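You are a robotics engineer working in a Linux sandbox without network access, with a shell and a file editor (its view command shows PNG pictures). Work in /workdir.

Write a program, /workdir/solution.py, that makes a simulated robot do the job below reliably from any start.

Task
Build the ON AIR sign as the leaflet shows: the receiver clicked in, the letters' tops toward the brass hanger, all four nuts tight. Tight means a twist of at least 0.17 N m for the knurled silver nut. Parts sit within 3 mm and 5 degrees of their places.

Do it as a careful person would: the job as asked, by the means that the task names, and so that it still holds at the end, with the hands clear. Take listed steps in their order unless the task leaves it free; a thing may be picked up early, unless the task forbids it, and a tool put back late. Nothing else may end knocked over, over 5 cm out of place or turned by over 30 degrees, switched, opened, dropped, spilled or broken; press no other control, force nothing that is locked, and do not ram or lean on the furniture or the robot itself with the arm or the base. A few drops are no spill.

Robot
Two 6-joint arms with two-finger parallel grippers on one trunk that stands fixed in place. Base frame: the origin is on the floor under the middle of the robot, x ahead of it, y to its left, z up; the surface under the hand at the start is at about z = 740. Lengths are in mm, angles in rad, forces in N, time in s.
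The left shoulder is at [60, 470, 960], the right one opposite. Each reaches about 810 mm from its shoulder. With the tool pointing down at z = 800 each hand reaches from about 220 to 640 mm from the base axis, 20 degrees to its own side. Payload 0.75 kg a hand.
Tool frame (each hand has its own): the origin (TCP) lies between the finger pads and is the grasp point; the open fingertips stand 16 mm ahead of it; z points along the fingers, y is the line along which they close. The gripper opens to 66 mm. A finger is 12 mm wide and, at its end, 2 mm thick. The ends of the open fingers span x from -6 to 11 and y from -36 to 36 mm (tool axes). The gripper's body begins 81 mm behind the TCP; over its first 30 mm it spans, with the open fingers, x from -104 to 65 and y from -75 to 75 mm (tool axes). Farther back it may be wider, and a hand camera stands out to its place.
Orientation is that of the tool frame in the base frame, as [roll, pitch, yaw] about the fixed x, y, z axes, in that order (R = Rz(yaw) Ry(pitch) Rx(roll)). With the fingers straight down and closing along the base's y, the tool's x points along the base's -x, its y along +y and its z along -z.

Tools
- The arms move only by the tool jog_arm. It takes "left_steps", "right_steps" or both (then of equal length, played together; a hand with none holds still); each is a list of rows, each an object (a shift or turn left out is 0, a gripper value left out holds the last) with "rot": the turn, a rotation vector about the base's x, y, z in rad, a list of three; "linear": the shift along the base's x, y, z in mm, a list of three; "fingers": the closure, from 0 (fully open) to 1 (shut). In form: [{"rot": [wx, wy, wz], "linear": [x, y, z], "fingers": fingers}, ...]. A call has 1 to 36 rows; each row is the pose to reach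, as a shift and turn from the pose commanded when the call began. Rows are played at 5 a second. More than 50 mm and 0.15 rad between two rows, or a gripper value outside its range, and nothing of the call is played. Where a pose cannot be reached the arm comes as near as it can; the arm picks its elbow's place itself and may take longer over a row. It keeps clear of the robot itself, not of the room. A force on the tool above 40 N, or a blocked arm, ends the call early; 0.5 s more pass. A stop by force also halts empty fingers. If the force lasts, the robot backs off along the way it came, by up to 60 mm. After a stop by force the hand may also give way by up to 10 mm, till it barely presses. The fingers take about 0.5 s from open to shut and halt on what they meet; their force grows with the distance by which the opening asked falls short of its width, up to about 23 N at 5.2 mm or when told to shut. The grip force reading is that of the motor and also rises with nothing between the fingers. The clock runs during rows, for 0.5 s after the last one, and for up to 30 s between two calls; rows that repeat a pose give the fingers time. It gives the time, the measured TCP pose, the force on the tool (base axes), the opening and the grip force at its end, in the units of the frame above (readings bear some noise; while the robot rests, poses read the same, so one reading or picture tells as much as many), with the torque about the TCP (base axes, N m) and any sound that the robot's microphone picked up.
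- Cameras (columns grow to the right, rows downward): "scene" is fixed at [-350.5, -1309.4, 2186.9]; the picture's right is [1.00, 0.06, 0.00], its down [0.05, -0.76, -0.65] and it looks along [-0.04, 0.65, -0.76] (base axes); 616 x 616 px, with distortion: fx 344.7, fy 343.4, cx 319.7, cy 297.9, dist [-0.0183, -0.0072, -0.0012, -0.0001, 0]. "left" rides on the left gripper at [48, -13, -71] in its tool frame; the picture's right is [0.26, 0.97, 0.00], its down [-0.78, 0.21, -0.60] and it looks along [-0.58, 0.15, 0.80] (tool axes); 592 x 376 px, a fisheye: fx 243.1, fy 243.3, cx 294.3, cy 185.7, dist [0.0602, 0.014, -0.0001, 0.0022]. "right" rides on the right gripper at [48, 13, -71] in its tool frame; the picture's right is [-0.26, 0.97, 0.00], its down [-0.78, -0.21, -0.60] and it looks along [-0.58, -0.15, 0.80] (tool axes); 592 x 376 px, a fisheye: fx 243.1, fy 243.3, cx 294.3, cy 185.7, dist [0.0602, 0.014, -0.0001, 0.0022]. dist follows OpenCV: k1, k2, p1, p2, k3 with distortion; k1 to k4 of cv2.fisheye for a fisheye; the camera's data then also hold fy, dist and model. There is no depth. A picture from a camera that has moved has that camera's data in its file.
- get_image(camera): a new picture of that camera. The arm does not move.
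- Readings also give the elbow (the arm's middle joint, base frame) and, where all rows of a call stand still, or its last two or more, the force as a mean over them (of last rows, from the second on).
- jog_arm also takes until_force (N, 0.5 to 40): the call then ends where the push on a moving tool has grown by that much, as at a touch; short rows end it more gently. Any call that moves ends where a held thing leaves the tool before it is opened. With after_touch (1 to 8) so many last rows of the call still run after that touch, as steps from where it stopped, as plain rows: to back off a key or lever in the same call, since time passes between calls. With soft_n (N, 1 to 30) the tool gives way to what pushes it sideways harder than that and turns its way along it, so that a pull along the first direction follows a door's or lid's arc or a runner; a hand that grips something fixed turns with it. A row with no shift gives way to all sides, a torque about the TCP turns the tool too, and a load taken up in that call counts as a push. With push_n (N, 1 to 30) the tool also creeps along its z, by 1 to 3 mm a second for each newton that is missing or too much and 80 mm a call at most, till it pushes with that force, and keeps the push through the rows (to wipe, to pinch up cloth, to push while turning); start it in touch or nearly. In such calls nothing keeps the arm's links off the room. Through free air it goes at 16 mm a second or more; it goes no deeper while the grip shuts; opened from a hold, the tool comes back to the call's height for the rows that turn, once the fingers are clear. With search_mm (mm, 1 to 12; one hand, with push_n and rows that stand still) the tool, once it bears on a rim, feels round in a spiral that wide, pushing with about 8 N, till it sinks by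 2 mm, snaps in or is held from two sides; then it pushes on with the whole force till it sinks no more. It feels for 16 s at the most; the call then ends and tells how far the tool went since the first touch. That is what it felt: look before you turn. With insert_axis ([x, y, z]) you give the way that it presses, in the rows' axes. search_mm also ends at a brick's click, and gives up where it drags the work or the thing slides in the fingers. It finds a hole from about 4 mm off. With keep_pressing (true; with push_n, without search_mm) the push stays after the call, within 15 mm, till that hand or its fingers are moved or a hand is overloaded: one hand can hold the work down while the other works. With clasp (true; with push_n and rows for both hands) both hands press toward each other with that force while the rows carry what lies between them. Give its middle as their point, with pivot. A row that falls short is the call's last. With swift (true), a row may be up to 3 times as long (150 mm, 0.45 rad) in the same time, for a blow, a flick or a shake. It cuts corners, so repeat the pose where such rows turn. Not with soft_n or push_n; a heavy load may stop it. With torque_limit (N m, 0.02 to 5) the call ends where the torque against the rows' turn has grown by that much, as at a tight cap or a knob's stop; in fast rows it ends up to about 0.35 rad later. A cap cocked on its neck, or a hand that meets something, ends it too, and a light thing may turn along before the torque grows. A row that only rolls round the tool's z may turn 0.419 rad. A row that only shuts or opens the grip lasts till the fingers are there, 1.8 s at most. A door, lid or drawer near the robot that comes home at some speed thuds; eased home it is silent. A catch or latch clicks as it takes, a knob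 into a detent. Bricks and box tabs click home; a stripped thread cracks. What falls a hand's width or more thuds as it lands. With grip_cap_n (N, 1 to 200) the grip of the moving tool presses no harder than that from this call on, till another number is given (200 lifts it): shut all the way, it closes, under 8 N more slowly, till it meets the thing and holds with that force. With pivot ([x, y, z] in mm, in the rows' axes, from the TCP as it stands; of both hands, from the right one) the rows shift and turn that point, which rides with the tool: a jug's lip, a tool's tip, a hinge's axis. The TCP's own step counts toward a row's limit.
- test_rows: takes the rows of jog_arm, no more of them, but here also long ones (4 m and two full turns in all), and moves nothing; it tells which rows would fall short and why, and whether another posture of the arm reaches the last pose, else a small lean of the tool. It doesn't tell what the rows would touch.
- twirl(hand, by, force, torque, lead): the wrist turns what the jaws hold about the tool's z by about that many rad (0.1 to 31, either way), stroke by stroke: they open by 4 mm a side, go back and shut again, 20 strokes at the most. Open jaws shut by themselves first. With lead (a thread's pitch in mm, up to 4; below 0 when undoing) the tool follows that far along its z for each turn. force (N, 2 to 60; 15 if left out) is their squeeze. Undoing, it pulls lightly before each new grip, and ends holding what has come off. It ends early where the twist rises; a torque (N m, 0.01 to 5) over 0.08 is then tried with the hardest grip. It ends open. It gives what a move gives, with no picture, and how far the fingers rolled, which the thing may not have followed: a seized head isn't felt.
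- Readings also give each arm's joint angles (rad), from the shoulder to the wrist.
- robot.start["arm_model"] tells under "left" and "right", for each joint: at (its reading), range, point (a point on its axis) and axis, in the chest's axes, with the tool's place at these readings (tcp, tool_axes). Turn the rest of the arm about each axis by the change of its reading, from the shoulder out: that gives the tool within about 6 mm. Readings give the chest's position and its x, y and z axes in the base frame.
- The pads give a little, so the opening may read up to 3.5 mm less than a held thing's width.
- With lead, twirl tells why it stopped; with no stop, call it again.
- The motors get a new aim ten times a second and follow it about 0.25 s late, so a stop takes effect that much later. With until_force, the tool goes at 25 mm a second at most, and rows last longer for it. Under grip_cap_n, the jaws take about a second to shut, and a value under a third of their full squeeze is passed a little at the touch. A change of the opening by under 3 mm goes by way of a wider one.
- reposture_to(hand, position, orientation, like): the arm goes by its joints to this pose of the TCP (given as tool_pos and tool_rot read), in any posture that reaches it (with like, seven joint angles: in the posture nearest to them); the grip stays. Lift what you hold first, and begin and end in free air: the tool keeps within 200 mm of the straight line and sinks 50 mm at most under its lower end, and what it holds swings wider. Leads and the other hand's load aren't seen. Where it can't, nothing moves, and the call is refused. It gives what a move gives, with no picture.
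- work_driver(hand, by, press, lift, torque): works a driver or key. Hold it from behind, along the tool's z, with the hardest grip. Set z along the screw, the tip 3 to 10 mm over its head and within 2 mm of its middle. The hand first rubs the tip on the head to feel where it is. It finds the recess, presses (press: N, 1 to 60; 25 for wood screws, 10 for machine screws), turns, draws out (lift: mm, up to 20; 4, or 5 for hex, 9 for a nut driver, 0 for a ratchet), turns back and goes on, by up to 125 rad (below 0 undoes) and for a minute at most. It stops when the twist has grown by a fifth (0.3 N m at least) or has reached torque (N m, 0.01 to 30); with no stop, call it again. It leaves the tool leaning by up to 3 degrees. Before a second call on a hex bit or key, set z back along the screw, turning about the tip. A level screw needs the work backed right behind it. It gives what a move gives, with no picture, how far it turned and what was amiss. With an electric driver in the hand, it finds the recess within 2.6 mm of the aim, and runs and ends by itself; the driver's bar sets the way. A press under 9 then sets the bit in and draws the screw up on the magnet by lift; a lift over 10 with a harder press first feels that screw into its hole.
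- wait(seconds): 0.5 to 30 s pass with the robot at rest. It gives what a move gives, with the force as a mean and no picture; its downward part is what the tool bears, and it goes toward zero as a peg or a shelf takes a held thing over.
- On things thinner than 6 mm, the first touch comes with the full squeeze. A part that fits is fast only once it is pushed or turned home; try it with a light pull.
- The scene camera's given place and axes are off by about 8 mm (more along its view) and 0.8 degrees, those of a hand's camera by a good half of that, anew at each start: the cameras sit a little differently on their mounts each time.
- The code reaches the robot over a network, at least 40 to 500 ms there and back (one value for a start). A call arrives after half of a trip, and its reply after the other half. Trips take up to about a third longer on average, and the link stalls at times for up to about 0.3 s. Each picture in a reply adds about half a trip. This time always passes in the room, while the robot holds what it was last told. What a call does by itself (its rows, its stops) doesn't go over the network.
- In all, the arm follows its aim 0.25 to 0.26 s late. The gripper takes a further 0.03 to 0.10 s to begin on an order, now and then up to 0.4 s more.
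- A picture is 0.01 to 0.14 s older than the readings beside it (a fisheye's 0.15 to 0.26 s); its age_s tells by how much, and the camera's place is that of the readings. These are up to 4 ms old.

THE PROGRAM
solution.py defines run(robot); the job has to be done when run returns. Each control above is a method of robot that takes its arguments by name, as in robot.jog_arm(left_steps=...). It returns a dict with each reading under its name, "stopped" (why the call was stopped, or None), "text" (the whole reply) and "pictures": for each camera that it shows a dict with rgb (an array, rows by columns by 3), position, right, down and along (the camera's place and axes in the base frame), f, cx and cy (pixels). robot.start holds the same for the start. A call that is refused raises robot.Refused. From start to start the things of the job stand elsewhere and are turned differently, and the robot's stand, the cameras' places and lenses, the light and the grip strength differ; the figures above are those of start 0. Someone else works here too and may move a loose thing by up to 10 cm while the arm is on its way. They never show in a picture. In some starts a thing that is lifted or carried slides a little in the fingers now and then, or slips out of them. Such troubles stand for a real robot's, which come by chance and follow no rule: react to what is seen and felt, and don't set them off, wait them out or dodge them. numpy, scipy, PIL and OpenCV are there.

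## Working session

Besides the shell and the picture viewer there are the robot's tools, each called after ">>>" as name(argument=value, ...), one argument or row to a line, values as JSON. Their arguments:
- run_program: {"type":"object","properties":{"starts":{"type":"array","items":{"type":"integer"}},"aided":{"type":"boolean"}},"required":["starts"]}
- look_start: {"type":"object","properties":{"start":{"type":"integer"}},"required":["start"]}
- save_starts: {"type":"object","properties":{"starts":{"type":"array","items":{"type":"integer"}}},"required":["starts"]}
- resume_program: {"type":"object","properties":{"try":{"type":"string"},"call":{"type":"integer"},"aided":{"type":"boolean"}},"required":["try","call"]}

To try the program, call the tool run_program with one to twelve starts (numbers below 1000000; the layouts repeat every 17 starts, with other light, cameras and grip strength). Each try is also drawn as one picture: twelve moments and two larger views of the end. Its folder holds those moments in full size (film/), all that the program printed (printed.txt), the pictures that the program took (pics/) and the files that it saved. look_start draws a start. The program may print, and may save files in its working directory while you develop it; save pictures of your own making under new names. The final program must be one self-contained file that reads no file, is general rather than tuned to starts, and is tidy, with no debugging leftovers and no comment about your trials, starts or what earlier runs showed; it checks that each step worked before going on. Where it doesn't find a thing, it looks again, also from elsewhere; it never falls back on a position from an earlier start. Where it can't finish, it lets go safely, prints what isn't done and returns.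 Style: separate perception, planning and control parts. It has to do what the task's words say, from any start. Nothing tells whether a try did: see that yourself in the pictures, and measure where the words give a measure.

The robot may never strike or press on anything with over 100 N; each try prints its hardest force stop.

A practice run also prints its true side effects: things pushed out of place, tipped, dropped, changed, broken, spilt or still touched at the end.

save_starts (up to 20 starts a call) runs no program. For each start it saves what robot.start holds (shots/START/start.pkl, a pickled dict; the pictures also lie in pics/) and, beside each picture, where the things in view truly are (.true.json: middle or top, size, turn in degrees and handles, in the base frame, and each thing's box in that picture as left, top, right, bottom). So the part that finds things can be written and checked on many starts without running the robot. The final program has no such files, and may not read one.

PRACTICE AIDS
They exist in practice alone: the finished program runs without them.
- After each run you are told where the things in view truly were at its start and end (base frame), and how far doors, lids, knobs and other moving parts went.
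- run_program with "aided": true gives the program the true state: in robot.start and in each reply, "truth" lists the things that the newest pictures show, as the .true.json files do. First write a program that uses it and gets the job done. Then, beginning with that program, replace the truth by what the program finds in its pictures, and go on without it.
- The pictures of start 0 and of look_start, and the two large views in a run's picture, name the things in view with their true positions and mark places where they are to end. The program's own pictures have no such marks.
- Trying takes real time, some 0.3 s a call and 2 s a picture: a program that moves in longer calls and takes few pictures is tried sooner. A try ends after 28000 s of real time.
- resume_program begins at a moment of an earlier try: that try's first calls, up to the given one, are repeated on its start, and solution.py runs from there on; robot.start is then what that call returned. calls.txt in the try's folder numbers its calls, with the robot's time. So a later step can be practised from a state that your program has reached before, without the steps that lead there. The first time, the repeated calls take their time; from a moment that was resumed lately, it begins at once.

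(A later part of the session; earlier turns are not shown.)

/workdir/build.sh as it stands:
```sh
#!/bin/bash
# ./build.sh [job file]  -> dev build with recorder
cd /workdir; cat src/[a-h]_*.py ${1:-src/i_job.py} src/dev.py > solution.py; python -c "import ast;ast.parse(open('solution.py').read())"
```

```bash
cd /workdir && cat x2.py src/dev.py dv.py
```

```text
class Job:
    SURVEY=[(280,400,930,0,-.15,66),(290,230,930,0,-.1,66),(290,60,930,0,-.1,66),(400,40,920,-.9,.0,66),(380,100,900,-.2,.1,33),(470,70,920,-.5,.3,66),(540,230,930,-.2,.3,66),(480,230,930,-1.4,.1,66),(530,400,930,0,.1,66),(410,400,930,0,0,66)]
    def __init__(s,robot):
        s.cal=Calibration(); s.scene=Scene(); s.arms=Arms(robot,s.cal); s.plan=Planner(s.cal,s.scene); s.load={h:None for h in HANDS}
    def travel(s,h,goal,opening=None,pace=36.,without=()):
        pts=gripper_points(round(max(s.arms.gap(h),opening or 0)))
        if s.load[h] is not None: pts=np.vstack([pts,load_points(s.load[h].kind,s.load[h].pose)])
        return s.arms.follow(h,s.plan.path(h,s.arms.tool(h),goal,pts,s.plan.relief(*without)),pace,opening)
    def park(s,h): s.travel(h,tool_pose([280,400 if h=='left' else -400,930],0,-.15),66)
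    def survey(s):
        V=[]
        for h in HANDS: s.park(h)
        for h,g in (('left',1),('right',-1)):
            for x,y,z,yaw,lean,f in s.SURVEY:
                s.travel(h,tool_pose([x,y*g,z],yaw*g,lean),f); V.append(s.arms.look(h))
            s.cal.mount[h],share=fit_mount([v for v in V if v.hand==h],s.arms.nominal_mount[h])
        for v in V: s.arms.prepare(v)
        trace(calibrate_on_board(V,s.cal))
        s.scene.parts=[p for p in spot_small_parts(V,s.cal) if p.weight>.15]
        for k in ('frame','plate'): s.scene.panels[k]=spot_panel(V,s.cal,k)
    def pick(s,h,part):
        a=s.arms; g=s.plan.part_grasps(h,part,0,s.plan.relief(part))[0]; rel=pose(-part.pose[:3,3])@g.tool
        for rise,op,span in ((60,66,10),(HEIGHT[part.kind]+8,g.opening,4)):
            goal=raised(pose(part.pose[:3,3])@rel,rise)
            s.travel(h,goal,op) if rise==60 else a.move(h,goal,opening=op)
            v=a.look(h); p=refit_part(v,s.cal.camera(v),part,span)
            if p is not None: part.pose=p
        goal=pose(part.pose[:3,3])@rel
        a.move(h,goal,8); a.settle(h,goal,1.2,2); v=a.look(h); p=refit_part(v,s.cal.camera(v),part,3)
        if p is not None: part.pose=p
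        a.set_opening(h,0); trace('grip',a.gap(h),a.reading[h+'_finger_force'])
        held=inverse(a.tool(h))@part.pose; held[1,3]=0; s.scene.parts.remove(part); s.load[h]=Thing(part.kind,held)
        a.move(h,raised(a.tool(h),35),12); s.measure(h,a.look(h))
    def measure(s,h,v):
        p=measure_held(v,s.cal.mount[h],s.load[h].kind,s.load[h].pose)
        if p is not None: s.load[h].pose=p
    def pick_panel(s,h,kind,grip,opening):
        a=s.arms; th=s.scene.panels[kind]
        for rise in (90,30):
            goal=raised(th.pose@grip,rise); s.travel(h,goal,66) if rise==90 else a.move(h,goal,opening=opening)
            v=a.look(h); f=refit_panel(v,s.cal.camera(v),kind,th.pose,6)
            if f is not None: th.pose=f.pose
        goal=th.pose@grip; a.move(h,goal,8); a.settle(h,goal,1.,2); a.look(h)
        a.set_opening(h,0); trace('grip',a.gap(h),a.reading[h+'_finger_force'])
        s.load[h]=Thing(kind,inverse(a.tool(h))@th.pose); del s.scene.panels[kind]; s.measure(h,a.look(h))
        a.move(h,raised(a.tool(h),45),8); s.measure(h,a.look(h))
    def align(s,h,stud,spin,above):
        a=s.arms; L=s.load[h]; seat=seat_pose(L.kind,stud)@pose(axes=rot_z(spin))
        s.travel(h,s.cal.board()@raised(seat,above+12)@inverse(L.pose),pace=20 if L.kind in('frame','plate') else 36)
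        for i in range(6):
            v=a.look(h); s.measure(h,v); B=track_board(v,s.cal,s.scene,L.pose if L.kind=='frame' else None)
            if B is None: B=s.cal.board()
            want=B@raised(seat,above); foot=pose([0,0,-HEIGHT[L.kind]]); e=step_between(want@foot,a.tool(h)@L.pose@foot); trace('align',e[:3],np.degrees(e[3:]))
            goal=want@inverse(L.pose)
            if i and norm(e[:2])<.7 and abs(e[2])<2.5 and (L.kind not in('frame','plate') or norm(e[3:])<.008): break
            a.move(h,goal); a.settle(h,goal,.7,2)
        return goal
    def spin_for(s,h,stud):
        L=s.load[h]; B=s.cal.board(); c=[]
        for sp in (np.arange(24)*np.pi/12 if L.kind in ROUND else (0,np.pi) if L.kind!='plate' else (0,)):
            T=B@seat_pose(L.kind,stud)@pose(axes=rot_z(sp))@inverse(L.pose); k=s.plan.strain(h,T,(0,60))
            if stud is not None: k+=3*norm((B[:3,:3].T@-T[:3,0])[:2]-[0,np.sign(STUDS[stud][1])])
            c.append((k,sp))
        trace('spin',min(c)); return min(c)[1]
    def fit(s,h,stud):
        a=s.arms; L=s.load[h]; k=L.kind; entry=(SOCKET_HEIGHT if k=='receiver' else STUD_HEIGHT)-(SEAT[k]-HEIGHT[k])
        goal=s.align(h,stud,s.spin_for(h,stud),entry+4); seat=raised(goal,-entry-4)
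        def left(): return float(a.tool(h)[2,3]-seat[2,3])
        a.move(h,raised(goal,-min(entry+4,12) if k!='nut' else -6),3,until_force=10); trace('LEFT',k,left(),'entry',entry); a.look(h)
        if k=='receiver' or (left()>entry-3 and k!='nut'):
            a.press(h,20 if k=='receiver' else 10,search_mm=4); trace('LEFT',k,left()); a.look(h)
        if k=='nut':
            a.press(h,5); trace('LEFT',k,left()); a.look(h)
            for i in range(3):
                r=a.twirl(h,by=20,lead=1.0,torque=.25); trace('LEFT',k,left()); a.look(h)
                if r['stopped']: break
        elif k!='receiver':
            t=a.tool(h); a.move(h,raised(t,-left()-1),6,until_force=12); trace('LEFT',k,left()); a.look(h)
        a.set_opening(h,a.gap(h)+(12 if k!='nut' else 0)); s.load[h]=None; s.scene.fitted.add((k,stud))
        a.move(h,raised(a.tool(h),left()*-1+entry+40),12); a.set_opening(h,66); track_board(a.look(h),s.cal,s.scene)
    def drag(s,h,grip,opening,motion):
        a=s.arms
        for rise in (75,25):
            goal=raised(s.cal.board()@grip,rise); s.travel(h,goal,66) if rise==75 else a.move(h,goal,opening=opening)
            B=track_board(a.look(h),s.cal,s.scene)
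        goal=B@grip; a.move(h,goal,8); a.settle(h,goal,1.,2); a.set_opening(h,0); trace('grip',a.gap(h)); a.look(h)
        t=a.tool(h); a.move(h,motion@t,8); a.look(h); mv=a.tool(h)@inverse(t); a.set_opening(h,opening); a.move(h,raised(a.tool(h),85),opening=opening)
        s.cal.set_board(mv@s.cal.board(),10,.2); a.set_opening(h,66); track_board(a.look(h),s.cal,s.scene)
def run(robot):
    j=Job(robot); j.survey(); trace('SURVEYED'); B=j.cal.board(); P=j.plan
    near=lambda xy:min(HANDS,key=lambda h:P.distance(h,xy))
    def best(h,kind): return min([p for p in j.scene.loose(kind) if P.part_grasps(h,p,0,P.relief(p))],key=lambda p:P.distance(h,p.xy))
    def act(h):
        o=[x for x in HANDS if x!=h][0]
        if abs(j.arms.tool(o)[1,3])<330: j.park(o)
    rc=j.scene.loose('receiver')[0]; so=carry(B,np.r_[SOCKET_AT,0]); h=near(so)
    j.pick(h,rc); j.fit(h,None)
    for stud in sorted(range(4),key=lambda i:min(P.distance(h,carry(B,np.r_[STUDS[i],0])) for h in HANDS))[:2]:
        h=near(carry(B,np.r_[STUDS[stud],0])); act(h); j.pick(h,best(h,'long')); j.fit(h,stud)
    act('left'); F=j.scene.panels['frame']
    c=[pose([0,61*sy,-2.5])@tool_pose([0,0,0],yaw)@pose([-2.5,0,-9]) for sy in(-1,1) for yaw in(0,np.pi)]
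    j.pick_panel('left','frame',min(c,key=lambda g:P.strain('left',F.pose@g)),46); j.fit('left',None)
    act('right'); F=j.scene.panels['plate']
    c=[pose([0,-13,2])@tool_pose([0,0,0],yaw)@pose([-2.5,0,-FINGERTIP]) for yaw in(np.pi/2,-np.pi/2)]
    j.pick_panel('right','plate',min(c,key=lambda g:P.strain('right',F.pose@g)+P.strain('right',B@seat_pose('plate')@g)),17); j.fit('right',None)


class Recorder:
    def __init__(self, robot):
        self.robot, self.start, self.Refused, self.log = robot, robot.start, robot.Refused, []

    def __getattr__(self, name):
        def call(**k):
            try:
                r = getattr(self.robot, name)(**k)
            except self.Refused as e:
                self.log.append((name, k, {'refused': str(e)})); raise
            self.log.append((name, k, r)); return r
        return call


_run = run


def run(robot):
    import pickle
    rec = Recorder(robot)
    globals()['REC'] = rec
    try:
        _run(rec)
    finally:
        pickle.dump((rec.start, rec.log), open('log.pkl', 'wb'))
        if TRACE: open('trace.txt', 'w').write('\n'.join(TRACE))


TRACE = []


def trace(*a):
    np.set_printoptions(precision=2, suppress=True, linewidth=220)
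    TRACE.append('%d ' % len(REC.log) + ' '.join('%.2f' % x if isinstance(x, float) else str(x) for x in a))
import pickle,json,glob,sys,time
for f in sorted(glob.glob('/workdir/src/[a-z]_*.py')): exec(compile(open(f).read(),f,'exec'))
np.set_printoptions(precision=2,suppress=True,linewidth=220)
def trace(*a): pass
def grid(ims,out='tmp/a.png',cols=2,scale=1,rot=False):
    ims=[cv2.resize(np.ascontiguousarray(np.clip(i[::-1,::-1] if rot else i,0,255).astype(np.uint8)),None,fx=scale,fy=scale,interpolation=cv2.INTER_CUBIC) for i in ims]
    ims=[np.dstack([i]*3) if i.ndim==2 else i for i in ims]
    h=max(i.shape[0] for i in ims); w=max(i.shape[1] for i in ims)
    M=np.zeros(((len(ims)+cols-1)//cols*h,cols*w,3),np.uint8)
    for k,i in enumerate(ims):
        M[k//cols*h:k//cols*h+i.shape[0],k%cols*w:k%cols*w+i.shape[1]]=i
        cv2.putText(M,str(k),(k%cols*w+3,k//cols*h+14),0,0.5,(255,255,0),1)
    cv2.imwrite(out,M[:,:,::-1])
def mkview(h,r,p): return View(h,np.array(r[h+'_joint angles'])[[0,1,3,4,5,6]],r[h+'_finger_gap'],Lens(p),cv2.GaussianBlur(p['rgb'].astype(np.float32),(0,0),.7))
def nominal(st,h):
    p=st['pictures'][h]; return inverse(pose(st[h+'_tool_pos'],Rotation.from_euler('xyz',st[h+'_tool_rot']).as_matrix()))@pose(p['position'],np.c_[p['right'],p['down'],p['along']])
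def loadviews(run):
    st,log=pickle.load(open(f'runs/{run}/log.pkl','rb')); last=st; V=[]
    for i,(n,k,r) in enumerate(log):
        if 'left_tool_pos' in r: last=r
        if n=='get_image' and k['camera']!='scene': v=mkview(k['camera'],last,r['pictures'][k['camera']]); v.i=i; v.truth=r.get('truth'); V.append(v)
    return st,V
KIND={'studded back board':'board','gold frame':'frame','lettered clear plate':'plate','long silver spacer':'long','short black spacer':'short','white receiver':'receiver','knurled silver nut':'nut'}
def truth(s):
    s%=17; T=[]
    for h in ('scene','left','right'):
        for t in json.load(open(f'shots/{s}/pics/000_{h}.true.json'))['things']:
            if t['name'] in KIND and not any(u['name']==t['name'] and np.hypot(*np.subtract(u['centre'],t['centre'])[:2])<3 for u in T): T.append(t)
    T=[(KIND[t['name']],np.array(t['centre'],float),np.radians(t['yaw'])) for t in T]
    T+={2:[('long',np.array([560.,-166,752]),0)],12:[('short',np.array([429.,348,747]),0)],13:[('short',np.array([548.,-88,747]),0)]}.get(s,[])
    return [(k,c-(rot_z(y)@[0,12,0] if k=='board' else 0),y) for k,c,y in T]
def overlay(v,cam,items,scale=2,gamma=.8):
    im=cv2.resize((255*(v.image/255.)**gamma).astype(np.uint8),None,fx=scale,fy=scale,interpolation=cv2.INTER_CUBIC)
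    for outline,T in items:
        seen=inverse(cam)@T; E=outline(inverse(seen)[:3,3]); f=find_edges(v,seen,E,2)
        if f is None: continue
        uv=v.lens.project(carry(seen,f[0])); r=((f[1]-uv)*f[2]).sum(1)
        for u,w,e in zip(uv,f[3],r): cv2.circle(im,tuple(int(round(a)) for a in (u+.5)*scale-.5),1,(0,220,0) if w>0 and abs(e)<.8 else (255,0,255),-1)
    return im
```

```bash
cd /workdir && ./build.sh x2.py && echo ok
```

```text
ok
```

>>> run_program(
  starts=[6,23],
  aided=true,
)

```text
start 6: the program crashed; ended at 298 s after 175 calls; force stops 0; side effects: air frame is still touched; picture: runs/006_start6/film.png
truly, at the start (base frame, mm): studded back board middle [418.0, -42.0, 774.0], turned -83.0 degrees; gold frame middle [495.0, 240.0, 757.0], turned -90.0 degrees; lettered clear plate middle [432.0, -396.0, 759.0], turned 87.0 degrees; long silver spacer middle [555.0, -24.0, 752.0], turned 22.0 degrees; short black spacer middle [254.0, 118.0, 747.0], turned 169.0 degrees; long silver spacer middle [543.0, -169.0, 752.0], turned 105.0 degrees; short black spacer middle [487.0, -193.0, 747.0], turned 16.0 degrees; long silver spacer middle [292.0, -40.0, 752.0], turned -114.0 degrees; short black spacer middle [334.0, 217.0, 747.0], turned 94.0 degrees; long silver spacer middle [294.0, -451.0, 752.0], turned 52.0 degrees; short black spacer middle [341.0, -201.0, 747.0], turned -171.0 degrees; white receiver middle [274.0, 24.0, 748.0], turned -11.0 degrees; knurled silver nut middle [320.0, 372.0, 747.0], turned 48.0 degrees; knurled silver nut middle [250.0, -102.0, 747.0], turned 139.0 degrees; knurled silver nut middle [299.0, 275.0, 747.0], turned 126.0 degrees; knurled silver nut middle [248.0, -337.0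, 747.0], turned -118.0 degrees
truly, at the end (base frame, mm): studded back board middle [418.0, -42.0, 774.0], turned -83.0 degrees; gold frame middle [493.0, 239.0, 798.0], turned -90.0 degrees; lettered clear plate middle [432.0, -396.0, 759.0], turned 87.0 degrees; long silver spacer middle [555.0, -24.0, 752.0], turned 22.0 degrees; long silver spacer middle [543.0, -169.0, 752.0], turned 105.0 degrees; short black spacer middle [487.0, -193.0, 747.0], turned 16.0 degrees; short black spacer middle [334.0, 217.0, 747.0], turned 94.0 degrees; long silver spacer middle [358.0, -134.0, 766.0], turned -122.0 degrees; short black spacer middle [341.0, -201.0, 747.0], turned -171.0 degrees; white receiver middle [388.0, -40.0, 765.0], turned 97.0 degrees; knurled silver nut middle [320.0, 372.0, 747.0], turned 48.0 degrees; knurled silver nut middle [250.0, -102.0, 747.0], turned 139.0 degrees; knurled silver nut middle [299.0, 275.0, 747.0], turned 126.0 degrees; knurled silver nut middle [248.0, -337.0, 747.0], turned -118.0 degrees; studio sign leaflet middle [720.0, 4.0, 873.0], turned -97.0 degrees; shipping label middle [458.0, 605.0, 815.0], turned -90.0 degrees
truly, parts that move: teal mailer right inner wall turns from 90 (shut) to 0 (open) degrees: 0 at the start, 0 to 0 on the way, 0 at the end; teal mailer right wall top turns from 90 (shut) to 0 (open) degrees: 0 at the start, 0 to 0 on the way, 0 at the end
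Traceback (most recent call last):
  File "solution.py", line 1393, in run
    _run(rec)
    ~~~~^^^^^
  File "solution.py", line 1365, in run
    j.pick_panel('left','frame',min(c,key=lambda g:P.strain('left',F.pose@g)),46); j.fit('left',None)
                                                                                   ~~~~~^^^^^^^^^^^^^
  File "solution.py", line 1330, in fit
    goal=s.align(h,stud,s.spin_for(h,stud),entry+4); seat=raised(goal,-entry-4)
  File "solution.py", line 1312, in align
    s.travel(h,s.cal.board()@raised(seat,above+12)@inverse(L.pose),pace=20 if L.kind in('frame','plate') else 36)
    ~~~~~~~~^^^^^^^^^^^^^^^^^^^^^^^^^^^^^^^^^^^^^^^^^^^^^^^^^^^^^^^^^^^^^^^^^^^^^^^^^^^^^^^^^^^^^^^^^^^^^^^^^^^^^
  File "solution.py", line 1271, in travel
    return s.arms.follow(h,s.plan.path(h,s.arms.tool(h),goal,pts,s.plan.relief(*without)),pace,opening)
                           ~~~~~~~~~~~^^^^^^^^^^^^^^^^^^^^^^^^^^^^^^^^^^^^^^^^^^^^^^^^^^^
  File "solution.py", line 1130, in path
    across = [self.calibration.tool(hand, ends[0] + share * (ends[1] - ends[0])) for share in shares]
                                                             ~~~~~~~~^~~~~~~~~
TypeError: unsupported operand type(s) for -: 'NoneType' and 'float'

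start 23: the program crashed; ended at 287 s after 180 calls; force stops 0; side effects: air frame is still touched; picture: runs/006_start23/film.png
truly, at the start (base frame, mm): studded back board middle [418.0, -42.0, 774.0], turned -83.0 degrees; gold frame middle [495.0, 240.0, 757.0], turned -90.0 degrees; lettered clear plate middle [432.0, -396.0, 759.0], turned 87.0 degrees; long silver spacer middle [555.0, -24.0, 752.0], turned 22.0 degrees; short black spacer middle [254.0, 118.0, 747.0], turned 169.0 degrees; long silver spacer middle [543.0, -169.0, 752.0], turned 105.0 degrees; short black spacer middle [487.0, -193.0, 747.0], turned 16.0 degrees; long silver spacer middle [292.0, -40.0, 752.0], turned -114.0 degrees; short black spacer middle [334.0, 216.0, 747.0], turned 94.0 degrees; long silver spacer middle [294.0, -451.0, 752.0], turned 52.0 degrees; short black spacer middle [341.0, -201.0, 747.0], turned -171.0 degrees; white receiver middle [274.0, 24.0, 748.0], turned -11.0 degrees; knurled silver nut middle [320.0, 372.0, 747.0], turned 48.0 degrees; knurled silver nut middle [250.0, -102.0, 747.0], turned 139.0 degrees; knurled silver nut middle [299.0, 275.0, 747.0], turned 126.0 degrees; knurled silver nut middle [248.0, -337.0, 747.0], turned -118.0 degrees
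truly, at the end (base frame, mm): studded back board middle [412.0, -38.0, 774.0], turned -84.0 degrees; gold frame middle [493.0, 240.0, 797.0], turned -90.0 degrees; lettered clear plate middle [432.0, -396.0, 759.0], turned 87.0 degrees; long silver spacer middle [555.0, -24.0, 752.0], turned 22.0 degrees; long silver spacer middle [543.0, -169.0, 752.0], turned 105.0 degrees; short black spacer middle [487.0, -193.0, 747.0], turned 16.0 degrees; long silver spacer middle [333.0, 38.0, 766.0], turned 147.0 degrees; short black spacer middle [334.0, 216.0, 747.0], turned 94.0 degrees; long silver spacer middle [349.0, -128.0, 766.0], turned -122.0 degrees; short black spacer middle [341.0, -201.0, 747.0], turned -171.0 degrees; white receiver middle [382.0, -41.0, 763.0], turned 97.0 degrees; knurled silver nut middle [250.0, -102.0, 747.0], turned 139.0 degrees; knurled silver nut middle [299.0, 275.0, 747.0], turned 126.0 degrees; knurled silver nut middle [248.0, -337.0, 747.0], turned -118.0 degrees; studio sign leaflet middle [720.0, 4.0, 873.0], turned -97.0 degrees; shipping label middle [458.0, 605.0, 815.0], turned -90.0 degrees
truly, parts that move: teal mailer right inner wall turns from 90 (shut) to 0 (open) degrees: 0 at the start, 0 to 0 on the way, 0 at the end; teal mailer right wall top turns from 90 (shut) to 0 (open) degrees: 0 at the start, 0 to 0 on the way, 0 at the end
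Traceback (most recent call last):
  File "solution.py", line 1393, in run
    _run(rec)
    ~~~~^^^^^
  File "solution.py", line 1365, in run
    j.pick_panel('left','frame',min(c,key=lambda g:P.strain('left',F.pose@g)),46); j.fit('left',None)
                                                                                   ~~~~~^^^^^^^^^^^^^
  File "solution.py", line 1330, in fit
    goal=s.align(h,stud,s.spin_for(h,stud),entry+4); seat=raised(goal,-entry-4)
  File "solution.py", line 1312, in align
    s.travel(h,s.cal.board()@raised(seat,above+12)@inverse(L.pose),pace=20 if L.kind in('frame','plate') else 36)
    ~~~~~~~~^^^^^^^^^^^^^^^^^^^^^^^^^^^^^^^^^^^^^^^^^^^^^^^^^^^^^^^^^^^^^^^^^^^^^^^^^^^^^^^^^^^^^^^^^^^^^^^^^^^^^
  File "solution.py", line 1271, in travel
    return s.arms.follow(h,s.plan.path(h,s.arms.tool(h),goal,pts,s.plan.relief(*without)),pace,opening)
                           ~~~~~~~~~~~^^^^^^^^^^^^^^^^^^^^^^^^^^^^^^^^^^^^^^^^^^^^^^^^^^^
  File "solution.py", line 1130, in path
    across = [self.calibration.tool(hand, ends[0] + share * (ends[1] - ends[0])) for share in shares]
                                                             ~~~~~~~~^~~~~~~~~
TypeError: unsupported operand type(s) for -: 'NoneType' and 'float'
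```

```bash
cd /workdir && grep -v calib runs/006_start6/trace.txt | grep -v chi | sed -n '22,200p' | cut -c1-330
```

```text
41 moved right [ 410. -400.  930.] by 120.99 miss [ 1.  -1.9  7.2] [ 0.21 -0.8   0.89]
42 {'left': 5, 'right': 4}
42 panel frame 160 0.76 [492.7  239.36 759.18] 0.01
42 panel plate 398 0.97 [ 426.38 -395.12  755.75] 0.11
42 SURVEYED
43 moved right [272.98  24.71 824.35] by 506.16 miss [ 1.15 -2.96  1.66] [ 0.51 -1.13  0.28]
44 part receiver 60 1.00 [-0.11 -0.1  -1.08]
45 moved right [273.11  24.78 788.27] by 37.79 miss [-1.5  -1.72 -1.66] [ 0.27 -0.33  0.14]
46 part receiver 60 1.00 [ 0.3  -0.45  0.61]
47 moved right [272.91  25.27 763.88] by 22.95 miss [-1.3   0.28 -1.74] [ 0.1  -0.13 -0.07]
48 moved right [272.91  25.27 763.88] by 2.19 miss [-2.64 -0.16 -1.48] [ 0.26  0.28 -0.19]
49 moved right [272.91  25.27 763.88] by 3.03 miss [-0.95 -0.26 -1.08] [ 0.2   0.28 -0.08]
50 part receiver 60 0.87 [ 0.01 -0.3   0.48]
51 grip 22.80 33.00
52 moved right [273.    26.38 798.25] by 35.00 miss [-0.13 -3.06 -7.29] [1.32 0.12 0.07]
53 held receiver 34 0.79 [1.76 0.33 5.71] [-0.61 -0.33  0.54] [-0.04  0.11  0.29]
53 spin (np.float64(0.31146741588376575), 0)
54 moved right [385.25 -42.71 798.71] by 662.17 miss [ 0.12  6.32 10.87] [-4.55  0.57 -0.02]
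55 held receiver 35 0.86 [ 1.63 -0.06  6.08] [-0.13  0.4  -0.37] [ 0.1   0.12 -0.34]
55 board right 129 0.70 [-0.36  0.39  0.03] [ 0.   -0.04 -0.14]
55 align [-5.32 -1.22 22.22] [-4.51 -0.42 -0.19]
56 moved right [385.11 -42.39 787.06] by 23.73 miss [ 1.17 -3.15 -5.57] [-0.63  0.53 -0.11]
57 moved right [385.11 -42.39 787.06] by 6.50 miss [ 1.51 -2.53 -5.56] [-0.05  0.55 -0.15]
58 moved right [385.11 -42.39 787.06] by 6.29 miss [-1.6  -2.07 -5.29] [-0.51  0.56  0.19]
59 held receiver 37 0.95 [ 1.46 -0.32  6.3 ] [-0.17  0.26 -0.22] [-0.15  0.06 -0.16]
59 board right 97 0.66 [-1.01  0.13 -0.23] [ 0.4  -0.05 -0.26]
59 align [ 2.85 -1.88 -5.31] [-1.27 -0.4  -0.22]
60 moved right [384.32 -42.14 787.03] by 7.07 miss [0.32 0.91 0.76] [ 0.09 -0.01  0.27]
61 moved right [384.32 -42.14 787.03] by 1.48 miss [-0.38  0.09 -0.16] [ 0.21 -0.01  0.17]
62 held receiver 35 0.97 [ 1.49 -0.12  6.21] [ 0.03 -0.2   0.09] [-0.03 -0.14  0.08]
62 board right 107 0.57 [-0.38  0.47  0.21] [-0.18 -0.1   0.1 ]
62 align [-0.14 -1.09 -0.95] [ 0.62 -0.06 -0.25]
63 moved right [385.17 -42.2  787.44] by 3.52 miss [-2.31  0.9   1.84] [ 0.26  0.14 -0.29]
64 moved right [385.17 -42.2  787.44] by 3.09 miss [0.49 0.56 2.77] [ 0.09 -0.5   0.12]
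65 moved right [385.17 -42.2  787.44] by 2.87 miss [1.38 0.14 2.05] [ 0.2  -0.27  0.  ]
66 held receiver 35 0.94 [1.7  0.08 5.76] [ 0.21 -0.2   0.45] [ 0.2  -0.46 -0.15]
66 board right 113 0.63 [-0.18  0.31  0.09] [-0.17 -0.1  -0.08]
66 align [0.25 1.16 2.2 ] [ 0.33 -0.11 -0.06]
67 moved right [385.4  -41.97 786.9 ] by 2.43 miss [1.08 1.74 2.28] [ 0.48 -0.35 -0.14]
68 moved right [385.4  -41.97 786.9 ] by 3.22 miss [-0.86  0.1  -0.94] [-0.09  0.05 -0.09]
69 moved right [385.4  -41.97 786.9 ] by 1.28 miss [-1.18 -0.38 -1.8 ] [-0.32  0.22 -0.04]
70 held receiver 35 0.97 [ 1.54 -0.08  6.08] [-0.17  0.15 -0.32] [-0.13  0.22  0.21]
70 board right 100 0.62 [-0.02  0.23  0.08] [-0.09 -0.13 -0.11]
70 align [ 0.12 -1.35 -2.17] [-0.58  0.04  0.37]
71 moved right [385.25 -42.13 787.18] by 3.61 miss [ 0.26 -0.75 -2.96] [-0.11  0.09  0.03]
72 moved right [385.25 -42.13 787.18] by 3.06 miss [-0.97 -1.82 -2.92] [-0.4   0.37  0.02]
73 moved right [385.25 -42.13 787.18] by 3.57 miss [-0.22  0.52 -0.89] [ 0.11  0.21 -0.04]
74 held receiver 35 0.97 [1.65 0.06 5.82] [ 0.11 -0.14  0.26] [ 0.16 -0.26 -0.16]
74 board right 106 0.60 [0.02 0.35 0.24] [-0.09 -0.07 -0.02]
74 align [-0.32 -0.17 -1.08] [ 0.24 -0.49 -0.16]
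75 jog right {'until_force': 10} None [384.92 -39.46 782.65] [0.1, 0.6, 2.3] 22.80 t: 121.5 | 
75 moved right [385.59 -42.03 777.07] by 8.93 miss [-0.67  2.56  5.58] [ 0.42 -0.4   0.19]
75 LEFT receiver 5.58 entry 6.00
77 jog right {'push_n': 20, 'search_mm': 4} None [386.   -37.86 778.97] [2.2, 2.3, 9.9] 22.80 t: 139.4 | 
77 LEFT receiver 1.90
80 moved right [387.09 -36.21 823.07] by 46.97 miss [ -2.    -3.67 -12.07] [-1.04  1.2  -0.29]
82 board right 150 0.95 [0.58 0.13 0.24] [-0.06  0.2   0.39]
83 moved right [ 290.2  -449.62  826.35] by 544.72 miss [-2.32  5.95 16.99] [ 2.2  -0.04 -0.18]
84 part long 50 0.86 [ 0.39 -0.13 -0.69]
85 moved right [ 290.58 -449.75  798.66] by 44.92 miss [ 0.65 -1.01  1.24] [ 0.1  -0.03  0.57]
86 part long 50 0.58 [ 0.31 -0.43 -0.43]
87 moved right [ 290.89 -450.18  765.23] by 34.55 miss [-2.44 -0.51 -1.49] [-0.01  0.28  0.14]
88 moved right [ 290.89 -450.18  765.23] by 2.90 miss [-1.01  0.05  0.38] [-0.28 -0.07 -0.16]
89 part long 50 0.66 [0.46 0.01 1.23]
90 grip 17.90 33.10
91 moved right [ 292.05 -450.51  801.34] by 35.00 miss [ 0.03  1.24 -0.56] [-0.2   0.19 -0.26]
92 held long 35 0.46 [ 3.77  0.78 -0.94] [-0.58  0.78  2.13] [11.4  -2.06 -0.15]
92 spin (np.float64(0.4548827776348898), np.float64(4.71238898038469))
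93 moved right [ 350.48 -132.25  851.22] by 1021.29 miss [ 3.72 -3.97 -8.5 ] [-1.59 -3.38  0.01]
94 held long 35 0.49 [2.38 0.31 0.04] [0.82 0.3  1.16] [-0.08  0.29 -0.  ]
94 board right 147 0.82 [-0.16 -0.17 -0.11] [ 0.01  0.26 -0.05]
94 align [-1.95  5.08  3.98] [ 1.91 -3.42  0.08]
95 moved right [ 350.25 -132.38  838.77] by 20.52 miss [ 0.6   0.82 -6.74] [-0.35 -0.7  -0.44]
96 moved right [ 350.25 -132.38  838.77] by 6.82 miss [ 0.7  -0.56 -0.48] [-0.09  0.22  0.08]
97 moved right [ 350.25 -132.38  838.77] by 1.30 miss [-0.71 -0.63 -0.05] [-0.15 -0.02 -0.04]
98 held long 35 0.54 [ 3.36 -0.37 -0.35] [-0.17 -0.37  1.54] [-3.13 -2.16 -0.  ]
98 board right 155 0.83 [-0.18  0.03  0.32] [-0.06  0.22  0.05]
98 align [ 1.72 -1.14  1.18] [-2.94 -2.12 -0.05]
99 moved right [ 350.43 -132.81  837.59] by 19.00 miss [-0.07  0.8   3.32] [ 0.27  0.3  -0.11]
100 moved right [ 350.43 -132.81  837.59] by 3.41 miss [-0.16  0.9   0.84] [ 0.26  0.19 -0.11]
101 moved right [ 350.43 -132.81  837.59] by 1.78 miss [-0.6   0.14 -0.6 ] [-0.13 -0.22 -0.13]
102 held long 35 0.60 [ 3.46 -0.33 -0.5 ] [-0.09  0.03  0.15] [ 0.04 -0.01  0.  ]
102 board right 146 0.73 [-0.    0.27  0.34] [-0.05  0.08  0.07]
102 align [ 0.77 -0.32 -0.59] [ 0.09 -0.24  0.12]
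103 moved right [ 350.69 -132.85  837.66] by 1.49 miss [-0.76 -0.38 -0.62] [-0.22 -0.24 -0.07]
104 moved right [ 350.69 -132.85  837.66] by 1.76 miss [-0.65 -0.3  -0.64] [-0.17 -0.12 -0.06]
105 moved right [ 350.69 -132.85  837.66] by 1.15 miss [ 1.03  1.95 -0.31] [0.33 0.39 0.13]
106 held long 35 0.57 [ 3.5  -0.33 -0.56] [-0.03  0.    0.06] [ 0.06 -0.02 -0.  ]
106 board right 148 0.74 [-0.33  0.08  0.32] [-0.01 -0.06  0.06]
106 align [-1.35 -1.45 -0.7 ] [-0.37  0.26 -0.1 ]
107 moved right [ 350.47 -132.44  837.75] by 2.42 miss [ 0.56  0.03 -0.7 ] [0.12 0.1  0.1 ]
108 moved right [ 350.47 -132.44  837.75] by 0.98 miss [-0.29 -1.74 -0.97] [-0.28 -0.19  0.09]
109 moved right [ 350.47 -132.44  837.75] by 2.02 miss [ 0.03 -0.45 -0.08] [-0.12 -0.08  0.15]
110 held long 35 0.57 [ 3.5  -0.32 -0.56] [-0.01  0.01 -0.  ] [0.02 0.   0.  ]
110 board right 147 0.76 [0.15 0.28 0.16] [-0.03 -0.04  0.04]
110 align [0.09 0.28 0.03] [ 0.14 -0.07 -0.12]
111 jog right {'until_force': 10} None [ 350.23 -132.18  828.25] [0.1, 0.8, 3.7] 17.90 t: 188.0 | 
111 moved right [ 350.75 -132.82  825.6 ] by 12.04 miss [-0.52  0.64  2.64] [0.34 0.16 0.08]
111 LEFT long 49.64 entry 55.00
113 jog right {'until_force': 12} None [ 350.08 -132.38  779.6 ] [1.1, 1.6, 8.2] 17.90 t: 191.8 | 
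113 moved right [ 350.5  -132.16  777.6 ] by 50.43 miss [-0.42 -0.23  1.99] [-0.18  0.05 -0.17]
113 LEFT long 0.99
116 moved right [ 350.24 -132.53  873.6 ] by 96.23 miss [-1.33 -1.86 -4.3 ] [-0.69 -0.76  0.07]
118 board right 155 0.82 [-0.05 -0.31 -0.29] [-0.09  0.12 -0.03]
119 moved right [ 280. -400.  930.] by 975.36 miss [-0.67  2.92  9.53] [ 2.26  3.6  -0.37]
120 moved left [288.63 -41.62 826.35] by 509.25 miss [ 4.28  3.94 -3.13] [ 0.34  0.17 -0.72]
121 part long 50 1.00 [-0.69 -0.78  0.41]
122 moved left [287.94 -42.4  799.76] by 24.06 miss [-1.09  2.02 -2.28] [0.27 0.57 0.2 ]
123 part long 50 1.00 [ 0.18 -0.1   0.07]
124 moved left [288.12 -42.5  766.83] by 30.86 miss [-0.08  1.03 -2.66] [-0.07  0.12  0.46]
125 moved left [288.12 -42.5  766.83] by 2.86 miss [ 0.44 -0.16  0.71] [0.03 0.1  0.09]
126 part long 50 0.72 [-0.26 -0.15  0.09]
127 grip 17.30 32.90
128 moved left [288.56 -42.97 802.96] by 35.00 miss [-0.3   0.56 -6.65] [ 0.18  0.75 -0.15]
129 held long 34 0.56 [2.8  0.5  1.71] [ 0.53 -0.05  0.68] [2.82 2.86 0.23]
129 spin (np.float64(0.38382889819250177), np.float64(6.021385919380436))
130 moved left [332.92  35.24 851.86] by 572.88 miss [ 0.71 -4.3   6.48] [ 1.86 -4.23 -0.6 ]
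131 held long 33 0.39 [-3.08  4.66  2.97] [ 5.56 -4.69 -0.75] [ 2.31  0.46 -0.02]
131 board left 132 0.81 [ 0.62 -2.27  1.26] [-0.06 -0.57  0.05]
131 align [ 2.74 -0.4  18.14] [-4.73  1.25  0.22]
132 moved left [330.54  35.22 840.11] by 25.65 miss [ 4.77  0.45 -0.99] [-0.1  -0.02 -0.22]
133 moved left [330.54  35.22 840.11] by 4.89 miss [ 0.13 -0.26  0.87] [0.05 0.29 0.38]
134 moved left [330.54  35.22 840.11] by 2.52 miss [-0.59 -0.72  1.21] [-0.08 -0.04  0.24]
135 held long 34 0.26 [3.19 0.32 0.83] [-0.32  0.37  0.85] [0.61 2.34 0.  ]
135 board left 134 0.84 [ 0.62 -0.37  0.9 ] [-0.01 -0.53  0.12]
135 align [ 0.42 -2.34  1.19] [-0.11 -0.18 -0.33]
136 moved left [330.3   35.11 839.92] by 2.60 miss [ 1.27 -1.85  5.06] [-0.05  0.2  -0.29]
137 moved left [330.3   35.11 839.92] by 5.54 miss [ 1.36 -2.36  1.25] [-0.6   0.35 -0.02]
138 moved left [330.3   35.11 839.92] by 3.62 miss [ 0.7  -0.92  0.84] [-0.25  0.05  0.02]
139 held long 32 0.41 [ 5.74 -0.35 -2.23] [-1.76  2.82  3.71] [-11.78  -2.37   0.16]
139 board left 135 0.84 [-0.15 -0.14  0.49] [-0.02 -0.28  0.01]
139 align [ 0.55 -1.32  0.84] [-0.02 -0.4   0.  ]
140 moved left [330.29  35.5  839.92] by 2.10 miss [ 1.61 -1.38  2.22] [-0.29  0.16 -0.02]
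141 moved left [330.29  35.5  839.92] by 3.07 miss [ 2.14 -0.78  1.25] [-0.05  0.21  0.1 ]
142 moved left [330.29  35.5  839.92] by 2.60 miss [ 1.61  0.23 -1.64] [-0.06  0.2   0.02]
143 held long 34 0.41 [4.01 0.27 0.39] [-0.6   1.17  1.24] [-11.51  -0.96   0.04]
143 board left 136 0.77 [ 0.51 -0.24  0.66] [ 0.   -0.32  0.02]
143 align [-1.24 -0.15 -1.46] [ 0.14 -0.03 -0.01]
144 moved left [330.11  35.07 840.  ] by 1.94 miss [ 2.51 -0.75  1.02] [ 0.28  0.09 -0.32]
145 moved left [330.11  35.07 840.  ] by 2.81 miss [ 2.11 -2.45 -0.13] [-0.31  0.05 -0.43]
146 moved left [330.11  35.07 840.  ] by 3.24 miss [ 0.24  1.29 -3.99] [ 0.05  0.   -0.15]
147 held long 32 0.44 [ 5.36 -0.19 -1.71] [-1.48  2.47  3.23] [-12.15  -0.84   0.07]
147 board left 135 0.78 [0.12 0.24 0.6 ] [-0.04 -0.3   0.03]
147 align [-1.71 -1.79 -3.72] [-0.12  0.01  0.11]
148 moved left [330.45  35.36 840.01] by 4.43 miss [ 0.83  0.75 -0.62] [0.33 0.15 0.07]
149 moved left [330.45  35.36 840.01] by 1.94 miss [ 0.4  -0.33 -0.36] [ 0.16 -0.02  0.11]
150 held long 32 0.38 [ 5.12 -0.11 -1.41] [-1.33  2.24  2.95] [-10.99  -0.14  -0.04]
150 board left 134 0.81 [0.56 0.01 0.51] [-0.07 -0.3   0.07]
150 align [-0.24 -1.47 -0.13] [-0.16 -0.04 -0.15]
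151 moved left [330.3   34.91 839.97] by 1.42 miss [ 0.98 -1.22  0.73] [-0.14  0.07  0.14]
152 moved left [330.3   34.91 839.97] by 1.73 miss [ 1.99 -1.74  1.84] [-0.13  0.19  0.25]
153 moved left [330.3   34.91 839.97] by 3.22 miss [-0.69  1.83 -3.93] [ 0.34 -0.05 -0.11]
154 jog left {'until_force': 10} stopped in row 5 (left hand): the force on the tool changed by as much as was asked; the commanded pose now lies on the row's line, as far along as the tool got [329.89  37.2  835.88] [-3.7, 5.5, 0.3] 17.30 t: 250.1 | 
154 moved left [330.3   34.91 827.97] by 8.31 miss [-0.41  2.29  7.91] [ 0.06  0.29 -0.07]
154 LEFT long 54.91 entry 55.00
156 jog left {'push_n': 10, 'search_mm': 4} None [331.73  33.93 780.4 ] [-4.2, 8.6, 10.4] 17.30 t: 272.1 | 
156 LEFT long -0.57
158 jog left {'until_force': 12} None [331.83  33.82 780.39] [-2.0, 5.0, 12.4] 17.30 t: 273.6 | 
158 moved left [330.47  34.58 779.97] by 0.69 miss [ 1.36 -0.76  0.42] [ 0.1   0.11 -0.64]
158 LEFT long -0.58
161 moved left [329.74  35.09 875.97] by 103.25 miss [ -0.75   0.21 -12.08] [ 1.19 -0.74 -0.22]
163 board left 130 0.80 [0.76 0.18 0.42] [-0.02 -0.23  0.1 ]
164 moved left [431.7  237.31 855.85] by 437.35 miss [-0.99 -4.19  5.81] [-0.19  2.29  0.66]
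165 panel frame 169 0.94 [491.84 239.92 759.34] 0.00
166 moved left [430.8  237.72 795.56] by 66.22 miss [0.96 1.17 2.42] [-0.23 -0.11 -0.79]
167 panel frame 153 0.98 [491.56 239.47 759.34] 0.00
168 moved left [430.52 237.28 765.64] by 32.31 miss [ 1.24  1.65 -0.04] [ 0.08  0.2  -0.25]
169 moved left [430.52 237.28 765.64] by 2.07 miss [ 1.68  1.03 -0.16] [-0.03 -0.09 -0.13]
170 moved left [430.52 237.28 765.64] by 1.98 miss [-0.01  0.26 -0.76] [0.08 0.02 0.1 ]
172 grip 26.60 33.10
173 held frame 107 0.96 [ 2.47 60.68  6.19] [ 0.04  0.75 -0.26] [-0.23  0.16 -0.09]
174 moved left [428.74 237.26 810.12] by 45.00 miss [ 1.25 -0.37 -3.06] [ 0.22  0.29 -0.28]
175 held frame 106 0.99 [ 1.94 60.68  6.29] [-0.53  0.01 -0.1 ] [ 0.02 -0.07  0.  ]
175 spin (inf, 0)
```

```bash
cd /workdir && cat > lg.py <<'E'
import pickle,sys,re
def load(run): return pickle.load(open(f'/workdir/runs/{run}/log.pkl','rb'))
if __name__=='__main__':
    st,log=load(sys.argv[1])
    for i in map(int,sys.argv[2:]):
        n,k,r=log[i-1]; k={a:(b if 'steps' not in a else (len(b),b[-1])) for a,b in k.items()}
        print(i,n,k); print('   ',{a:b for a,b in r.items() if not re.match('left_|right_|chest|truth|pictures|text',a)}); print('   ',' | '.join(l for l in r['text'].split('\n') if not re.match('(left|right)_(tool|joint|elbow)|chest',l)))
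E
python lg.py 006_start6 75 77 111 113 154 156; grep -n "LEFT\|jog" runs/006_start23/trace.txt | cut -c1-200
```

```text
75 jog_arm {'right_steps': (7, {'linear': [-2.748760519885593, -6.943268844665653, -21.477339387629854], 'rot': [-0.015042510529802922, 0.022476449858832487, 0.002257335088393959]}), 'until_force': 10}
    {'stopped': None, 't': 121.5, "right joints allow a turn about the tool's z of": [3.665, -2.269]}
    t: 121.5 | left_wrist_force: [0.9, -0.1, -1.0] | left_moment: [-0.02, 0.01, -0.02] | left_finger_gap: 65.9 | left_finger_force: 0.1 | right_wrist_force: [0.1, 0.6, 2.3] | right_moment: [-0.07, -0.02, -0.06] | right_finger_gap: 22.8 | right_finger_force: 32.6 | right joints allow a turn about the tool's z of: [3.665, -2.269]
77 jog_arm {'right_steps': (3, {}), 'push_n': 20, 'search_mm': 4}
    {'stopped': None, 't': 139.4, "right joints allow a turn about the tool's z of": [3.84, -2.269], 'the right tool went since the first touch': [0.5, 0.7, -2.4]}
    t: 139.4 | left_wrist_force: [0.8, -0.4, -0.5] | left_mean force: [0.62, -0.04, -0.28] | left_moment: [-0.02, -0.02, 0.0] | left_finger_gap: 65.9 | left_finger_force: 0.1 | right_wrist_force: [2.2, 2.3, 9.9] | right_mean force: [-0.07, 0.0, 11.01] | right_moment: [-0.15, 0.09, -0.17] | right_finger_gap: 22.8 | right_finger_force: 32.7 | right joints allow a turn about the tool's z of: [3.84, -2.269] | the right tool went since the first touch: [0.5, 0.7, -2.4]
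111 jog_arm {'right_steps': (9, {'linear': [-4.737162468028885, -5.597251233863645, -23.388286875795643], 'rot': [-0.021673503209047176, 0.01914326685439043, 0.003091823334865148]}), 'until_force': 10}
    {'stopped': None, 't': 188.0, "right joints allow a turn about the tool's z of": [5.236, -0.698]}
    t: 188.0 | left_wrist_force: [0.3, -0.2, -0.1] | left_moment: [0.01, -0.01, -0.03] | left_finger_gap: 65.9 | left_finger_force: 0.0 | right_wrist_force: [0.1, 0.8, 3.7] | right_moment: [-0.1, 0.01, -0.03] | right_finger_gap: 17.9 | right_finger_force: 32.6 | right joints allow a turn about the tool's z of: [5.236, -0.698]
113 jog_arm {'right_steps': (13, {'linear': [-1.0694158810327963, -0.4637781341622116, -51.33139374771315], 'rot': [0.000879848302518014, 0.0032090424559364696, -0.0010151319781702356]}), 'until_force': 12}
    {'stopped': None, 't': 191.8, "right joints allow a turn about the tool's z of": [5.236, -0.698]}
    t: 191.8 | left_wrist_force: [-0.3, 0.6, 0.2] | left_moment: [0.03, 0.0, 0.0] | left_finger_gap: 65.9 | left_finger_force: 0.0 | right_wrist_force: [1.1, 1.6, 8.2] | right_moment: [-0.06, 0.2, 0.02] | right_finger_gap: 17.9 | right_finger_force: 32.4 | right joints allow a turn about the tool's z of: [5.236, -0.698]
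154 jog_arm {'left_steps': (7, {'linear': [-1.5262490991012214, 1.670386699304018, -19.529928825820434], 'rot': [0.011787921853649635, 0.009693030145865304, -0.003068681543023728]}), 'until_force': 10}
    {'stopped': "stopped in row 5 (left hand): the force on the tool changed by as much as was asked; the commanded pose now lies on the row's line, as far along as the tool got", 't': 250.1, "left joints allow a turn about the tool's z of": [0.873, -5.061], 'stopped in row 5 (left hand)': "the force on the tool changed by as much as was asked; the commanded pose now lies on the row's line, as far along as the tool got"}
    t: 250.1 | left_wrist_force: [-3.7, 5.5, 0.3] | left_moment: [-0.14, -0.02, -0.04] | left_finger_gap: 17.3 | left_finger_force: 32.9 | right_wrist_force: [3.3, 1.4, -0.5] | right_moment: [-0.04, 0.01, 0.08] | right_finger_gap: 65.7 | right_finger_force: 0.0 | left joints allow a turn about the tool's z of: [0.873, -5.061] | stopped in row 5 (left hand): the force on the tool changed by as much as was asked; the commanded pose now lies on the row's line, as far along as the tool got
156 jog_arm {'left_steps': (3, {}), 'push_n': 10, 'search_mm': 4}
    {'stopped': None, 't': 272.1, "left joints allow a turn about the tool's z of": [0.873, -5.061], 'the left tool went since the first touch': [-0.7, 0.0, -0.6]}
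    t: 272.1 | left_wrist_force: [-4.2, 8.6, 10.4] | left_mean force: [-0.53, 3.76, 9.12] | left_moment: [0.04, -0.06, 0.13] | left_finger_gap: 17.3 | left_finger_force: 33.0 | right_wrist_force: [0.9, 0.8, 0.0] | right_mean force: [1.85, 0.42, -0.44] | right_moment: [-0.02, -0.01, 0.06] | right_finger_gap: 65.7 | right_finger_force: 0.1 | left joints allow a turn about the tool's z of: [0.873, -5.061] | the left tool went since the first touch: [-0.7, 0.0, -0.6]
84:72 jog right {'until_force': 10} stopped in row 5 (right hand): the force on the tool changed by as much as was asked; the commanded pose now lies on the row's line, as far along as the tool got [3
86:72 LEFT receiver 4.35 entry 6.00
87:74 jog right {'push_n': 20, 'search_mm': 4} None [384.96 -41.43 778.54] [-11.4, -15.2, 7.1] 22.90 t: 132.5 | 
88:74 LEFT receiver -0.73
139:115 jog right {'until_force': 10} None [ 345.59 -129.27  827.58] [1.3, 0.5, 2.6] 17.70 t: 185.6 | 
141:115 LEFT long 46.56 entry 55.00
142:117 jog right {'until_force': 12} None [ 345.68 -129.59  780.75] [1.5, 1.9, 5.9] 17.70 t: 189.2 | 
144:117 LEFT long -0.28
196:159 jog left {'until_force': 10} stopped in row 5 (left hand): the force on the tool changed by as much as was asked; the commanded pose now lies on the row's line, as far along as the tool got [3
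198:159 LEFT long 57.06 entry 55.00
199:161 jog left {'push_n': 10, 'search_mm': 4} stopped in row 3 (left hand): it sank and bears again, or is held from two sides; the commanded pose is now the measured one [326.69  38.94 775.54] [0.8
200:161 LEFT long 0.43
201:163 jog left {'until_force': 12} None [326.77  38.78 775.51] [-1.8, 2.1, 6.1] 17.40 t: 263.3 | 
203:163 LEFT long 0.40
```

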